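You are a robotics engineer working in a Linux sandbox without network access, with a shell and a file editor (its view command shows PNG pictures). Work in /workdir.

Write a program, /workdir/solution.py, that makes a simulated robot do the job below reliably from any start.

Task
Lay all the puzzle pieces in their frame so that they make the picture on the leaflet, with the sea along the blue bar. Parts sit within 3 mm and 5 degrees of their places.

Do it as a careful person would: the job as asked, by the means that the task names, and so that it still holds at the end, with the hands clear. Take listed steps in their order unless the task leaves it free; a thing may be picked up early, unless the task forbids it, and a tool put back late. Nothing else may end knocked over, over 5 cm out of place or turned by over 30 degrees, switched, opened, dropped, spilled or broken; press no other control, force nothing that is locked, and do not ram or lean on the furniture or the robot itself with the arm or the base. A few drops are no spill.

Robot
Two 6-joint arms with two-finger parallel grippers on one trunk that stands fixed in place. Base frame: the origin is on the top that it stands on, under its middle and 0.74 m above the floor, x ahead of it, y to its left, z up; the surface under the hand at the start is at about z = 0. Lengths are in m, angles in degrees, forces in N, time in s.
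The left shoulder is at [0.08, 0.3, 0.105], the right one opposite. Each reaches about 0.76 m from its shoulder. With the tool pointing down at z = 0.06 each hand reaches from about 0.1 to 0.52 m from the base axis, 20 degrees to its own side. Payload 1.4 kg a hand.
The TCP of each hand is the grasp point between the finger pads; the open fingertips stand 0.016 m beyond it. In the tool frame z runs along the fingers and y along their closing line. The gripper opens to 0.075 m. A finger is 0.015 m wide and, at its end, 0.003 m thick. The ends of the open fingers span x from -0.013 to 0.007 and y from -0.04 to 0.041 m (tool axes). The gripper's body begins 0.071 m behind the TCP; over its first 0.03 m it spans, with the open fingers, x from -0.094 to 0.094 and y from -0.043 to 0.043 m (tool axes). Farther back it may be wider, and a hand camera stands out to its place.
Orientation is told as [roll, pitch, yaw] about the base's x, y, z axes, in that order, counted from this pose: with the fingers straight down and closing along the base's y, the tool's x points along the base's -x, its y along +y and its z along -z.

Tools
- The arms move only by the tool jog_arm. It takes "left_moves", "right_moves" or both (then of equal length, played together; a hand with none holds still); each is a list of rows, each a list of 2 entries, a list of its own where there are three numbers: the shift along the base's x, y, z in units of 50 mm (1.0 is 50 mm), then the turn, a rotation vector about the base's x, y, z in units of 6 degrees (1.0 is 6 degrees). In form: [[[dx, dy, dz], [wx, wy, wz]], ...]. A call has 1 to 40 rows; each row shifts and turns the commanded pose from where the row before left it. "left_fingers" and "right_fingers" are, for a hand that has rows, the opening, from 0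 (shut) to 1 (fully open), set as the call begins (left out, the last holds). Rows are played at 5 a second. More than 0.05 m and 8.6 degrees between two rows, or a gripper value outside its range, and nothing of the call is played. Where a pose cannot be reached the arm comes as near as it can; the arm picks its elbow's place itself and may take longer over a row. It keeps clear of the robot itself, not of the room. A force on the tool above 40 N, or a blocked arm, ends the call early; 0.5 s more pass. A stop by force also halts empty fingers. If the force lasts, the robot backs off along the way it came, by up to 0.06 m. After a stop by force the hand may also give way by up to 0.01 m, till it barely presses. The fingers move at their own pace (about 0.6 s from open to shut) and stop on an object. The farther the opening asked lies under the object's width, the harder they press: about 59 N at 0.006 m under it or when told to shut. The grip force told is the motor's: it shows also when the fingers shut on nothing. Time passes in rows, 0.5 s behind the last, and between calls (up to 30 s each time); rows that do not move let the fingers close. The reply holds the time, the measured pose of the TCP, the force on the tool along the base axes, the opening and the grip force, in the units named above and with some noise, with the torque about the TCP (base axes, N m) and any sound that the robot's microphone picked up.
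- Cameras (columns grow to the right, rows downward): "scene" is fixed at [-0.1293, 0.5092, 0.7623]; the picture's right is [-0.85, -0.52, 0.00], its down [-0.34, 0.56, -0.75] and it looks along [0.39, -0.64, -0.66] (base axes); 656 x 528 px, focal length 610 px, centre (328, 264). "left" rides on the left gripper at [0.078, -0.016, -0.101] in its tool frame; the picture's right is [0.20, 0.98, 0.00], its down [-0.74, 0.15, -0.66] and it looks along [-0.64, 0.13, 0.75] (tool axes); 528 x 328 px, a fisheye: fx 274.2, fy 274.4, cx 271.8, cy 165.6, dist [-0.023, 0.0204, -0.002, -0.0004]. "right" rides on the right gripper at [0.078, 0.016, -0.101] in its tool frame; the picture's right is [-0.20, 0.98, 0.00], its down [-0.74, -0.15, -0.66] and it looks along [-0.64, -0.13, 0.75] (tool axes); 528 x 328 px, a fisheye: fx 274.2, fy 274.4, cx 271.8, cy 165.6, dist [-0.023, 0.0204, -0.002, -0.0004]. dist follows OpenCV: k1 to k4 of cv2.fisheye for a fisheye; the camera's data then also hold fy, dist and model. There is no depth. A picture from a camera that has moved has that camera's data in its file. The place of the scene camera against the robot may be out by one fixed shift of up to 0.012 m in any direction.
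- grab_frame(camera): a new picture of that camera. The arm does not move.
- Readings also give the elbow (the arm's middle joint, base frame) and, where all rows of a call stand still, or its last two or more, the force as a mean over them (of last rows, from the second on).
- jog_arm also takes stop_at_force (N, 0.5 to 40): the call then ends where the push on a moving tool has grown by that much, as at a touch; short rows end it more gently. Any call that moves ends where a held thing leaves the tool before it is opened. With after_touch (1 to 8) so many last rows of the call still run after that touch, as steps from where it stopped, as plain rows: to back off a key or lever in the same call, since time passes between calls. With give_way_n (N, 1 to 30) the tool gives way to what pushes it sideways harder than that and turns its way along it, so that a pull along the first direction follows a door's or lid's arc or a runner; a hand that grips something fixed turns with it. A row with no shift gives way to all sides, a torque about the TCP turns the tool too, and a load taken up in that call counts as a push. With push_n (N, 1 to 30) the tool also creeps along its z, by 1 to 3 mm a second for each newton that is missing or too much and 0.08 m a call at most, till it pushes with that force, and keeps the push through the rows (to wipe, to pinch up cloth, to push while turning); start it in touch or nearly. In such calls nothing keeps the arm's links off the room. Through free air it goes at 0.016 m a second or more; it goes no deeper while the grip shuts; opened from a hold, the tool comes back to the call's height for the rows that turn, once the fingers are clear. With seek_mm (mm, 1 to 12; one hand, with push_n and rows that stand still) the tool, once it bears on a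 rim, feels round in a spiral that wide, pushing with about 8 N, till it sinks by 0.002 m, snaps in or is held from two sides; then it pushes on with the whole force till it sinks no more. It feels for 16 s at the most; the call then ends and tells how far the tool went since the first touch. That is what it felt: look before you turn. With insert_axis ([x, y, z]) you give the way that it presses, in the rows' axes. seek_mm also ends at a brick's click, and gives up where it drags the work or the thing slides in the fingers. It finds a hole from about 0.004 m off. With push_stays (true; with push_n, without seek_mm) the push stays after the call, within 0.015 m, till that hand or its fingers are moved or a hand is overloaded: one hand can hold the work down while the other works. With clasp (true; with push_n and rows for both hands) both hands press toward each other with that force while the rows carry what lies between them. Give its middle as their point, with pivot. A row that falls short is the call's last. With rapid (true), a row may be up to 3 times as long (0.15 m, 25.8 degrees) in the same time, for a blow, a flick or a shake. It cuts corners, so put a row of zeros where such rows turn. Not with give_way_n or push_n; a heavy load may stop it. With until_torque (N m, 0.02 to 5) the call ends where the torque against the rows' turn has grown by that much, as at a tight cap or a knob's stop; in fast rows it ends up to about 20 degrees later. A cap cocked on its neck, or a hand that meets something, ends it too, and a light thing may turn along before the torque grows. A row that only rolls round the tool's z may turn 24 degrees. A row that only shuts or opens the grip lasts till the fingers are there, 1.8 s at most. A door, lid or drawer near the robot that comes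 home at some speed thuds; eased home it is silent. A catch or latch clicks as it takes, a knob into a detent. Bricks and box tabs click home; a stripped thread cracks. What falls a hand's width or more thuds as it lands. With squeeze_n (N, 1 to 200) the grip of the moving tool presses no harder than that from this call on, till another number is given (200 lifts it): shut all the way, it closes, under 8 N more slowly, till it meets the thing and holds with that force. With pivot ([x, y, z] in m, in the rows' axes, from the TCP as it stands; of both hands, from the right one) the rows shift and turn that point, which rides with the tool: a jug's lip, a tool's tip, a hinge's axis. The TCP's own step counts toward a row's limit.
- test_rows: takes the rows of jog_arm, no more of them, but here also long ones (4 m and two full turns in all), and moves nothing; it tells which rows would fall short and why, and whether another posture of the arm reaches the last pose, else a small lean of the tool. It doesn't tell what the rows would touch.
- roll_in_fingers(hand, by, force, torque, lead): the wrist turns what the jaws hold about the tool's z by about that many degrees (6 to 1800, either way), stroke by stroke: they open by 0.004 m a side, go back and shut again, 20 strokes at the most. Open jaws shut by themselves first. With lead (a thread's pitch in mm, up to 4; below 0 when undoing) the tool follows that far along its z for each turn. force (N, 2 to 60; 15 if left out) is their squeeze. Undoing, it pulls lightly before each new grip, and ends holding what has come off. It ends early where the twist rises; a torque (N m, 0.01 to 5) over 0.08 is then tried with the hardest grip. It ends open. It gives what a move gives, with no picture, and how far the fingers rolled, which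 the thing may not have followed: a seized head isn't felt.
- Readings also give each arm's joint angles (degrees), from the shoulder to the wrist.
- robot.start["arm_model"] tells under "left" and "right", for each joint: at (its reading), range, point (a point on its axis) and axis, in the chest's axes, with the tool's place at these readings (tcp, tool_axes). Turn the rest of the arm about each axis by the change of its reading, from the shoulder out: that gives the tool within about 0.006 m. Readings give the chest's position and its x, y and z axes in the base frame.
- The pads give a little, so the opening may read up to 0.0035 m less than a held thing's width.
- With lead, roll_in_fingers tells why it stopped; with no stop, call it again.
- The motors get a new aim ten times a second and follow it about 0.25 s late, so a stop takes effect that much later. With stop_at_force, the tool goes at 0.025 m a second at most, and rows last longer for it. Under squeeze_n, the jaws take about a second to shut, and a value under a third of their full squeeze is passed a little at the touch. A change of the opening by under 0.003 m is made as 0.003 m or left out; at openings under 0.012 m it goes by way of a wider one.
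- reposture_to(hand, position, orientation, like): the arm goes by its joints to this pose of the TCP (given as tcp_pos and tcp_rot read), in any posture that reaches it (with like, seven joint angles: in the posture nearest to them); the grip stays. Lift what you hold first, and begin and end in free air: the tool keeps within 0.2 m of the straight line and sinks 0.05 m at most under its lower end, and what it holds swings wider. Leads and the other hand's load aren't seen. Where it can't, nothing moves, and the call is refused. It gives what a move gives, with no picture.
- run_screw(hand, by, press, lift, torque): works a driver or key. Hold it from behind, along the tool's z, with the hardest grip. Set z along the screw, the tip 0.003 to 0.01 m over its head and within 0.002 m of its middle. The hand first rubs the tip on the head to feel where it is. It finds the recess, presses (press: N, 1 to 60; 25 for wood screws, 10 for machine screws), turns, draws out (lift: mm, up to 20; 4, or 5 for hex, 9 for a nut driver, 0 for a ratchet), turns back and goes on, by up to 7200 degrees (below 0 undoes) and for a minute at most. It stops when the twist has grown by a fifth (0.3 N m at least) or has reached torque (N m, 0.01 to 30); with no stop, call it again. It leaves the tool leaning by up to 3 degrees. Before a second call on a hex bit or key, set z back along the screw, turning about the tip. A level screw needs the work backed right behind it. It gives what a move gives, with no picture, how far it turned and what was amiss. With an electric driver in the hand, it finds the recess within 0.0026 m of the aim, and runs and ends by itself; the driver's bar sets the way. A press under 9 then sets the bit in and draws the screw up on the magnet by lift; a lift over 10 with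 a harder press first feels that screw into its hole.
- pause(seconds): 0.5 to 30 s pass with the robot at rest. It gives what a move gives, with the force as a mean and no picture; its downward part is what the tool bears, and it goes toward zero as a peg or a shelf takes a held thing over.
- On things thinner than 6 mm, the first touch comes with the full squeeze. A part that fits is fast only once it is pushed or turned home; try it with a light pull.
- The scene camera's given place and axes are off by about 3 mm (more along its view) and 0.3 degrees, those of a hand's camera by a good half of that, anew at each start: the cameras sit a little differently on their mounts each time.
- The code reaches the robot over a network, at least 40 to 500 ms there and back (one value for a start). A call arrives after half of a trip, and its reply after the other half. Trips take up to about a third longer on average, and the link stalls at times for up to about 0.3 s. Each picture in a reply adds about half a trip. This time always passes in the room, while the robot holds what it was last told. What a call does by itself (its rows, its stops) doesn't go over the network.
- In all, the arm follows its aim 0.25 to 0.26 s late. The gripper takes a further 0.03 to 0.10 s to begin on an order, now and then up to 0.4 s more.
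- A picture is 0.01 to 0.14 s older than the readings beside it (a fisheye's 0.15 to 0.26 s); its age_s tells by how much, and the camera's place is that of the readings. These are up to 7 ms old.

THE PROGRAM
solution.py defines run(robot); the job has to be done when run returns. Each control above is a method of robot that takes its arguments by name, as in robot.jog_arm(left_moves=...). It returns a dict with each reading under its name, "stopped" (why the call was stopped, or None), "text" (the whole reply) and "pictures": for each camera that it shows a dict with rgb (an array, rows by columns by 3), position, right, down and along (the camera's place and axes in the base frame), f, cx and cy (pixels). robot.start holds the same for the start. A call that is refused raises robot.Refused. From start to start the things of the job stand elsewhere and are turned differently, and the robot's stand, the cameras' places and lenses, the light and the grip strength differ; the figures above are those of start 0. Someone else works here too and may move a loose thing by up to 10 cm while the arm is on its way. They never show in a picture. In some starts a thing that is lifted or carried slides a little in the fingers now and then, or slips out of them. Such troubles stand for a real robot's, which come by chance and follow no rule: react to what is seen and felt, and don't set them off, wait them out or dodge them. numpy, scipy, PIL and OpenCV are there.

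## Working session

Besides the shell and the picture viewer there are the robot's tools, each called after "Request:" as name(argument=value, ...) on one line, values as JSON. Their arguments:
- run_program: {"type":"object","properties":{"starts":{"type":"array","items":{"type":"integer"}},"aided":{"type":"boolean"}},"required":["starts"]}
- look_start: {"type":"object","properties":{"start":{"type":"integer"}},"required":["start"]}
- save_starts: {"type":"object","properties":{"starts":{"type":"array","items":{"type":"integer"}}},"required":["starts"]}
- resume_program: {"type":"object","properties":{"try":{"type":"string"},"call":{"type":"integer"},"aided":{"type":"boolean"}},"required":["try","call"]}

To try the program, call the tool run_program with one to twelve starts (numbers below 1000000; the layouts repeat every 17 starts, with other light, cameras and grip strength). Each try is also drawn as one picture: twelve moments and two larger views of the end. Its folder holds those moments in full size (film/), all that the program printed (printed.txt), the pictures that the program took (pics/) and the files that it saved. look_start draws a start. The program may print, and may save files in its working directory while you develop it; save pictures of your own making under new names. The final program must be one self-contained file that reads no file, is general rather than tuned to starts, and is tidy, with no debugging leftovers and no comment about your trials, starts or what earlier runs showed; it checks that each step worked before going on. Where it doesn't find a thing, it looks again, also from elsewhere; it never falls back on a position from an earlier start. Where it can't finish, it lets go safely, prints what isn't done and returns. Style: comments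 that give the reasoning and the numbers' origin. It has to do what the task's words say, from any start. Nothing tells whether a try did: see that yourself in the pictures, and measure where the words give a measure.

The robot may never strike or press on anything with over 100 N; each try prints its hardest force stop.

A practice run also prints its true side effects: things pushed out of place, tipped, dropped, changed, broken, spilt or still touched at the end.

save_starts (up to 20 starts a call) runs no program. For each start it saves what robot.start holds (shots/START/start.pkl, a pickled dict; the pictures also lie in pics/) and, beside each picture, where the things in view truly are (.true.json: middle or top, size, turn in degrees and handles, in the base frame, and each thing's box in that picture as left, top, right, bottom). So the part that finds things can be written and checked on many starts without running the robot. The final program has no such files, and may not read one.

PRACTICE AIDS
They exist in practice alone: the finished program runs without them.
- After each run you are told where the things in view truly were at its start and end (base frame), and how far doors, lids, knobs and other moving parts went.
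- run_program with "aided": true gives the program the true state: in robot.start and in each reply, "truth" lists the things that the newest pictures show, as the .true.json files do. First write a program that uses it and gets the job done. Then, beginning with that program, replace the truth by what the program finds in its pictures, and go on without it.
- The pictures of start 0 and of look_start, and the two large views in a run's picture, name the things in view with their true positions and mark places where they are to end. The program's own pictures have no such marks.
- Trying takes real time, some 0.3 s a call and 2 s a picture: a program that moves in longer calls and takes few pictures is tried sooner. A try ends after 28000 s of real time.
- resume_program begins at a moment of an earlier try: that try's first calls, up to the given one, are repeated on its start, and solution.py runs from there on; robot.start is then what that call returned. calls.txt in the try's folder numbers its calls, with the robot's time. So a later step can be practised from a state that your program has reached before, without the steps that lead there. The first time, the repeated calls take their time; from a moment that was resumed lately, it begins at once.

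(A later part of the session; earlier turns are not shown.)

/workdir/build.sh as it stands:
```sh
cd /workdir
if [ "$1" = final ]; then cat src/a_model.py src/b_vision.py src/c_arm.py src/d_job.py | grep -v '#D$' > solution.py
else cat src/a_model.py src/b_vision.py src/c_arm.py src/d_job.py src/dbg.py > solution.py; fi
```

Request:
run_program(starts=[2018,2001,2003,2011])

```text
start 2018: the program ran to its end; ended at 1124 s after 538 calls; force stops 0; side effects: none; picture: runs/022_start2018/film.png
truly, at the start (base frame, m): puzzle frame middle [0.32, -0.206, 0.007], turned -90.0 degrees; puzzle piece middle [0.303, 0.182, 0.018], turned -137.0 degrees; puzzle piece middle [0.448, -0.598, 0.018], turned -82.0 degrees; puzzle piece middle [0.115, 0.123, 0.012], turned 177.0 degrees; puzzle piece middle [0.356, -0.499, 0.018], turned -6.0 degrees; puzzle piece middle [0.402, -0.415, 0.018], turned -172.0 degrees; puzzle piece middle [0.271, -0.412, 0.018], turned 2.0 degrees; puzzle piece middle [0.461, 0.084, 0.018], turned -91.0 degrees; puzzle piece middle [0.356, -0.008, 0.018], turned -4.0 degrees; puzzle piece middle [0.356, 0.09, 0.018], turned -6.0 degrees; puzzle piece middle [0.118, -0.439, 0.012], turned 160.0 degrees; puzzle piece middle [0.141, -0.564, 0.012], turned 65.0 degrees; puzzle piece middle [0.252, -0.008, 0.018], turned 0.0 degrees; round sun piece middle [0.44, 0.189, 0.018], turned 96.0 degrees; first puzzle tray middle [0.356, 0.09, 0.006], turned -90.0 degrees; second puzzle tray middle [0.361, -0.5, 0.006], turned -91.0 degrees
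truly, at the end (base frame, m): puzzle frame middle [0.32, -0.206, 0.007], turned -90.0 degrees; puzzle piece middle [0.271, -0.122, 0.02], turned -90.0 degrees; puzzle piece middle [0.264, -0.172, 0.02], turned -90.0 degrees; puzzle piece middle [0.27, -0.228, 0.02], turned -90.0 degrees; puzzle piece middle [0.264, -0.284, 0.02], turned -90.0 degrees; puzzle piece middle [0.327, -0.128, 0.02], turned -91.0 degrees; puzzle piece middle [0.314, -0.184, 0.02], turned -90.0 degrees; puzzle piece middle [0.326, -0.24, 0.02], turned -90.0 degrees; puzzle piece middle [0.314, -0.29, 0.02], turned -90.0 degrees; puzzle piece middle [0.376, -0.122, 0.02], turned -90.0 degrees; puzzle piece middle [0.37, -0.171, 0.02], turned -90.0 degrees; puzzle piece middle [0.377, -0.227, 0.02], turned -89.0 degrees; puzzle piece middle [0.371, -0.284, 0.02], turned -91.0 degrees; round sun piece middle [0.349, -0.261, 0.02], turned 18.0 degrees; second puzzle tray middle [0.361, -0.5, 0.006], turned -91.0 degrees
piece 12: it does not lie right
the puzzle is laid
real 1061 cpu 107 calls 538 clock 1123.9

start 2001: the program ran to its end; ended at 750 s after 392 calls; force stops 0; side effects: none; picture: runs/022_start2001/film.png
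truly, at the start (base frame, m): puzzle frame middle [0.32, -0.206, 0.007], turned -90.0 degrees; puzzle piece middle [0.303, 0.182, 0.018], turned -137.0 degrees; puzzle piece middle [0.448, -0.598, 0.018], turned -82.0 degrees; puzzle piece middle [0.115, 0.123, 0.012], turned 177.0 degrees; puzzle piece middle [0.356, -0.499, 0.018], turned -6.0 degrees; puzzle piece middle [0.402, -0.415, 0.018], turned -172.0 degrees; puzzle piece middle [0.271, -0.412, 0.018], turned 2.0 degrees; puzzle piece middle [0.461, 0.084, 0.018], turned -91.0 degrees; puzzle piece middle [0.356, -0.008, 0.018], turned -4.0 degrees; puzzle piece middle [0.356, 0.09, 0.018], turned -6.0 degrees; puzzle piece middle [0.118, -0.439, 0.012], turned 160.0 degrees; puzzle piece middle [0.141, -0.564, 0.012], turned 65.0 degrees; puzzle piece middle [0.252, -0.008, 0.018], turned 0.0 degrees; round sun piece middle [0.44, 0.189, 0.018], turned 96.0 degrees; first puzzle tray middle [0.356, 0.09, 0.006], turned -90.0 degrees; second puzzle tray middle [0.361, -0.5, 0.006], turned -91.0 degrees
truly, at the end (base frame, m): puzzle frame middle [0.32, -0.206, 0.007], turned -90.0 degrees; puzzle piece middle [0.271, -0.122, 0.02], turned -90.0 degrees; puzzle piece middle [0.265, -0.171, 0.02], turned -90.0 degrees; puzzle piece middle [0.27, -0.228, 0.02], turned -90.0 degrees; puzzle piece middle [0.265, -0.284, 0.02], turned -89.0 degrees; puzzle piece middle [0.326, -0.128, 0.02], turned -91.0 degrees; puzzle piece middle [0.314, -0.183, 0.02], turned -90.0 degrees; puzzle piece middle [0.327, -0.24, 0.02], turned -89.0 degrees; puzzle piece middle [0.315, -0.29, 0.02], turned -90.0 degrees; puzzle piece middle [0.377, -0.123, 0.02], turned -90.0 degrees; puzzle piece middle [0.37, -0.171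, 0.02], turned -90.0 degrees; puzzle piece middle [0.376, -0.227, 0.02], turned -90.0 degrees; puzzle piece middle [0.371, -0.284, 0.02], turned -90.0 degrees; round sun piece middle [0.349, -0.261, 0.02], turned -94.0 degrees; second puzzle tray middle [0.361, -0.5, 0.006], turned -91.0 degrees
the puzzle is laid
real 722 cpu 67 calls 392 clock 749.9

start 2003: the program ran to its end; ended at 933 s after 469 calls; force stops 0; side effects: none; picture: runs/022_start2003/film.png
truly, at the start (base frame, m): puzzle frame middle [0.316, 0.15, 0.007], turned -90.0 degrees; puzzle piece middle [0.098, 0.43, 0.012], turned -162.0 degrees; puzzle piece middle [0.42, -0.11, 0.018], turned -24.0 degrees; puzzle piece middle [0.274, 0.442, 0.018], turned 175.0 degrees; puzzle piece middle [0.418, -0.222, 0.018], turned 158.0 degrees; puzzle piece middle [0.48, 0.062, 0.012], turned 3.0 degrees; puzzle piece middle [0.264, -0.054, 0.018], turned 3.0 degrees; puzzle piece middle [0.467, 0.535, 0.018], turned 104.0 degrees; puzzle piece middle [0.476, 0.152, 0.012], turned -103.0 degrees; puzzle piece middle [0.367, 0.448, 0.018], turned -6.0 degrees; puzzle piece middle [0.282, -0.18, 0.018], turned -80.0 degrees; puzzle piece middle [0.04, -0.151, 0.012], turned -84.0 degrees; puzzle piece middle [0.263, 0.351, 0.018], turned 0.0 degrees; round sun piece middle [0.445, 0.415, 0.018], turned -94.0 degrees; first puzzle tray middle [0.367, 0.448, 0.006], turned -90.0 degrees; second puzzle tray middle [0.356, -0.14, 0.006], turned -90.0 degrees
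truly, at the end (base frame, m): puzzle frame middle [0.316, 0.15, 0.007], turned -90.0 degrees; puzzle piece middle [0.268, 0.234, 0.02], turned -90.0 degrees; puzzle piece middle [0.261, 0.185, 0.02], turned -90.0 degrees; puzzle piece middle [0.267, 0.128, 0.02], turned -90.0 degrees; puzzle piece middle [0.323, 0.228, 0.02], turned -90.0 degrees; puzzle piece middle [0.312, 0.173, 0.02], turned -90.0 degrees; puzzle piece middle [0.324, 0.117, 0.02], turned -90.0 degrees; puzzle piece middle [0.312, 0.067, 0.02], turned -90.0 degrees; puzzle piece middle [0.373, 0.235, 0.02], turned -90.0 degrees; puzzle piece middle [0.368, 0.185, 0.02], turned -90.0 degrees; puzzle piece middle [0.373, 0.129, 0.02], turned -90.0 degrees; puzzle piece middle [0.368, 0.072, 0.02], turned -90.0 degrees; round sun piece middle [0.346, 0.095, 0.02], turned -4.0 degrees; first puzzle tray middle [0.367, 0.448, 0.006], turned -90.0 degrees; box of coloured card middle [-0.005, -0.68, 0.029], turned -180.0 degrees; second puzzle tray middle [0.356, -0.14, 0.006], turned -90.0 degrees
the puzzle is laid
real 886 cpu 91 calls 469 clock 932.9

start 2011: the program ran to its end; ended at 666 s after 373 calls; force stops 0; side effects: none; picture: runs/022_start2011/film.png
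truly, at the start (base frame, m): puzzle frame middle [0.316, -0.2, 0.007], turned -90.0 degrees; puzzle piece middle [0.287, 0.162, 0.018], turned -91.0 degrees; puzzle piece middle [0.438, -0.492, 0.018], turned 119.0 degrees; puzzle piece middle [0.153, 0.217, 0.012], turned 11.0 degrees; puzzle piece middle [0.365, -0.595, 0.018], turned -74.0 degrees; puzzle piece middle [0.353, -0.404, 0.018], turned -7.0 degrees; puzzle piece middle [0.254, -0.407, 0.018], turned -1.0 degrees; puzzle piece middle [0.451, 0.155, 0.018], turned 84.0 degrees; puzzle piece middle [0.356, -0.008, 0.018], turned -4.0 degrees; puzzle piece middle [0.356, 0.09, 0.018], turned -6.0 degrees; puzzle piece middle [0.228, -0.59, 0.018], turned -2.0 degrees; puzzle piece middle [0.235, -0.493, 0.018], turned -3.0 degrees; puzzle piece middle [0.252, -0.008, 0.018], turned 0.0 degrees; round sun piece middle [0.423, 0.08, 0.018], turned -39.0 degrees; second puzzle tray middle [0.339, -0.5, 0.006], turned -94.0 degrees; first puzzle tray middle [0.356, 0.09, 0.006], turned -90.0 degrees
truly, at the end (base frame, m): puzzle frame middle [0.316, -0.2, 0.007], turned -90.0 degrees; puzzle piece middle [0.268, -0.116, 0.02], turned -90.0 degrees; puzzle piece middle [0.261, -0.165, 0.02], turned -90.0 degrees; puzzle piece middle [0.267, -0.222, 0.02], turned -90.0 degrees; puzzle piece middle [0.261, -0.278, 0.02], turned -90.0 degrees; puzzle piece middle [0.323, -0.122, 0.02], turned -90.0 degrees; puzzle piece middle [0.311, -0.178, 0.02], turned -90.0 degrees; puzzle piece middle [0.323, -0.234, 0.02], turned -90.0 degrees; puzzle piece middle [0.311, -0.284, 0.02], turned -90.0 degrees; puzzle piece middle [0.373, -0.117, 0.02], turned -90.0 degrees; puzzle piece middle [0.367, -0.166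, 0.02], turned -90.0 degrees; puzzle piece middle [0.373, -0.222, 0.02], turned -90.0 degrees; puzzle piece middle [0.367, -0.278, 0.02], turned -90.0 degrees; round sun piece middle [0.344, -0.255, 0.02], turned -57.0 degrees; second puzzle tray middle [0.339, -0.5, 0.006], turned -94.0 degrees
the puzzle is laid
real 668 cpu 57 calls 373 clock 666.2
```

```bash
cd /workdir && bash build.sh final && diff solution.py /tmp/final_v2.py | head -40; python3 /tmp/setdown_forces.py 'runs/022_start*'
```

```text
804,808d803
<     def relax(self):
<         """Stop pressing on what the hand has met, by aiming for where the joints are."""
<         self.aim = self.joints
<         self.play([self.aim + self.bias] * 2)
< 
1391c1386,1387
<         self.stand(arm, place)
---
>         arm.go(place @ inv(arm.grip))
>         self.let_go(arm)
1396,1401c1392
<         self.stand(arm, self.origin)
< 
<     def stand(self, arm, place):
<         """Leave the held piece there. A hand that still pressed would drop on it as it opens."""
<         arm.go(place @ inv(arm.grip))
<         arm.relax()
---
>         arm.go(self.origin @ inv(arm.grip))
set down 10 percentiles 0,10,50,90,100
   Fz before [0.1 1.2 2.5 3.5 3.8]
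   Fz after [-1.5 -0.7  0.   0.5  1. ]
   dz on opening [-0.1 -0.   0.   0.   0. ]
laid 53 percentiles 0,10,50,90,100
   Fz before [-0.6 -0.3  0.5  1.3  1.7]
   Fz after [-1.1 -0.3  0.4  1.1  1.4]
   dz on opening [-2.2 -1.3 -0.2  0.1  0.5]
```

View /workdir/runs/022_start2003/film.png

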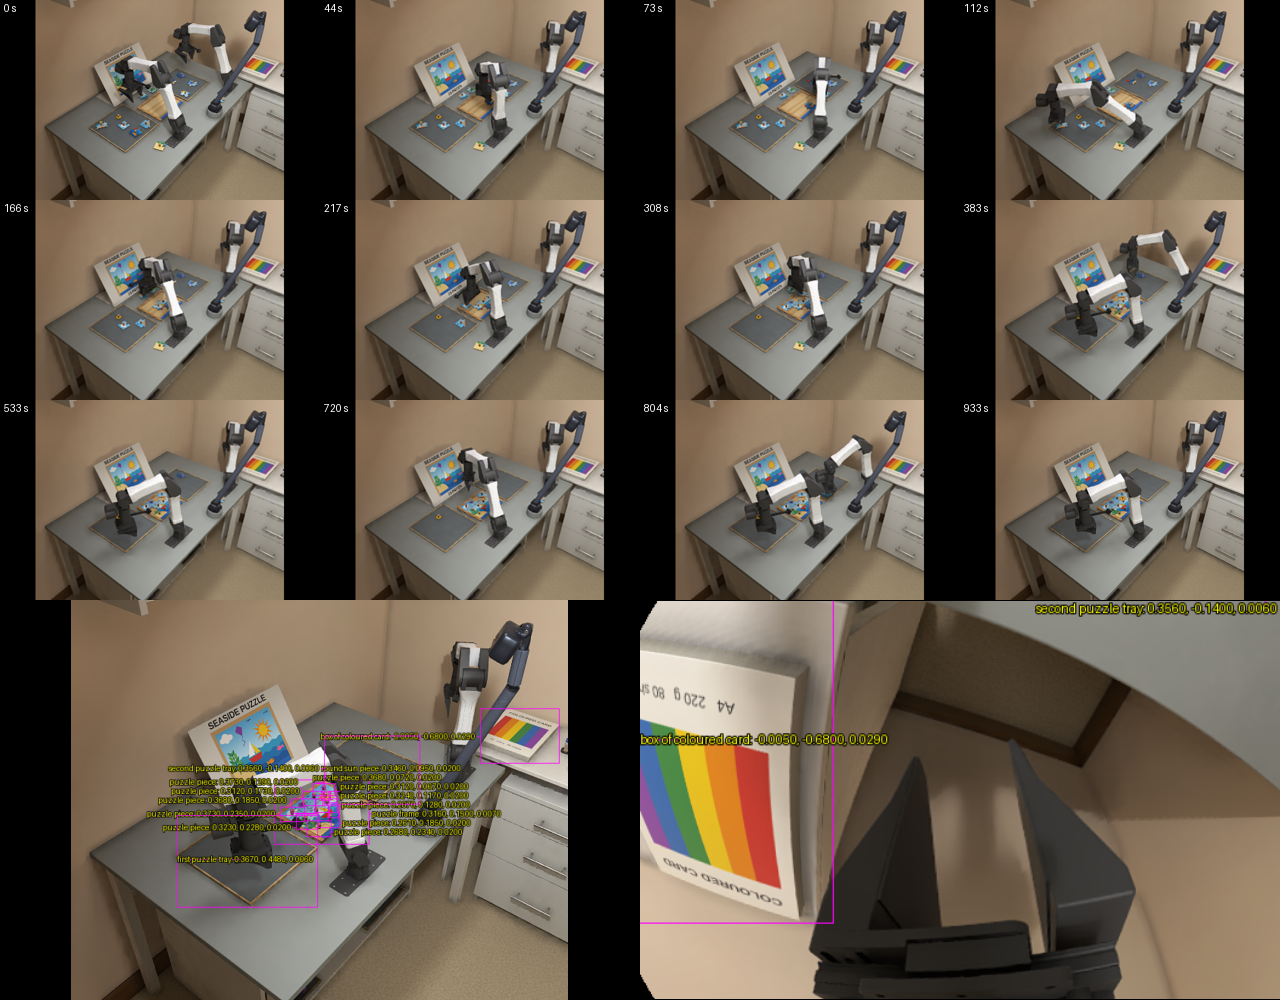

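```bash
cd /workdir && cp solution.py /tmp/final_v3.py && md5sum solution.py && grep -c -E "debug|#D|pickle|open\(" solution.py; awk 'length>100' solution.py | wc -l; grep -E "laid, |CHECK" runs/022_start2003/debug.txt | cut -c1-120; ls runs/022_start2003/pics | grep png | tail -3
```

```text
3af483118078af1c886b831e28ddd301  solution.py
0
0
piece 2 laid, 0.2 mm from its place
piece 5 laid, 0.6 mm from its place
piece 6 laid, 0.5 mm from its place
piece 7 laid, 0.4 mm from its place
piece 8 laid, 0.5 mm from its place
piece 9 laid, 0.6 mm from its place
piece 11 laid, 0.2 mm from its place
piece 0 laid, 0.6 mm from its place
piece 1 laid, 0.3 mm from its place
piece 3 laid, 0.3 mm from its place
piece 4 laid, 0.6 mm from its place
piece 10 laid, 0.6 mm from its place
piece 12 laid, 0.5 mm from its place
[467 924]   CHECK: not right set() unseen set()
510_left.png
514_left.png
518_left.png
```

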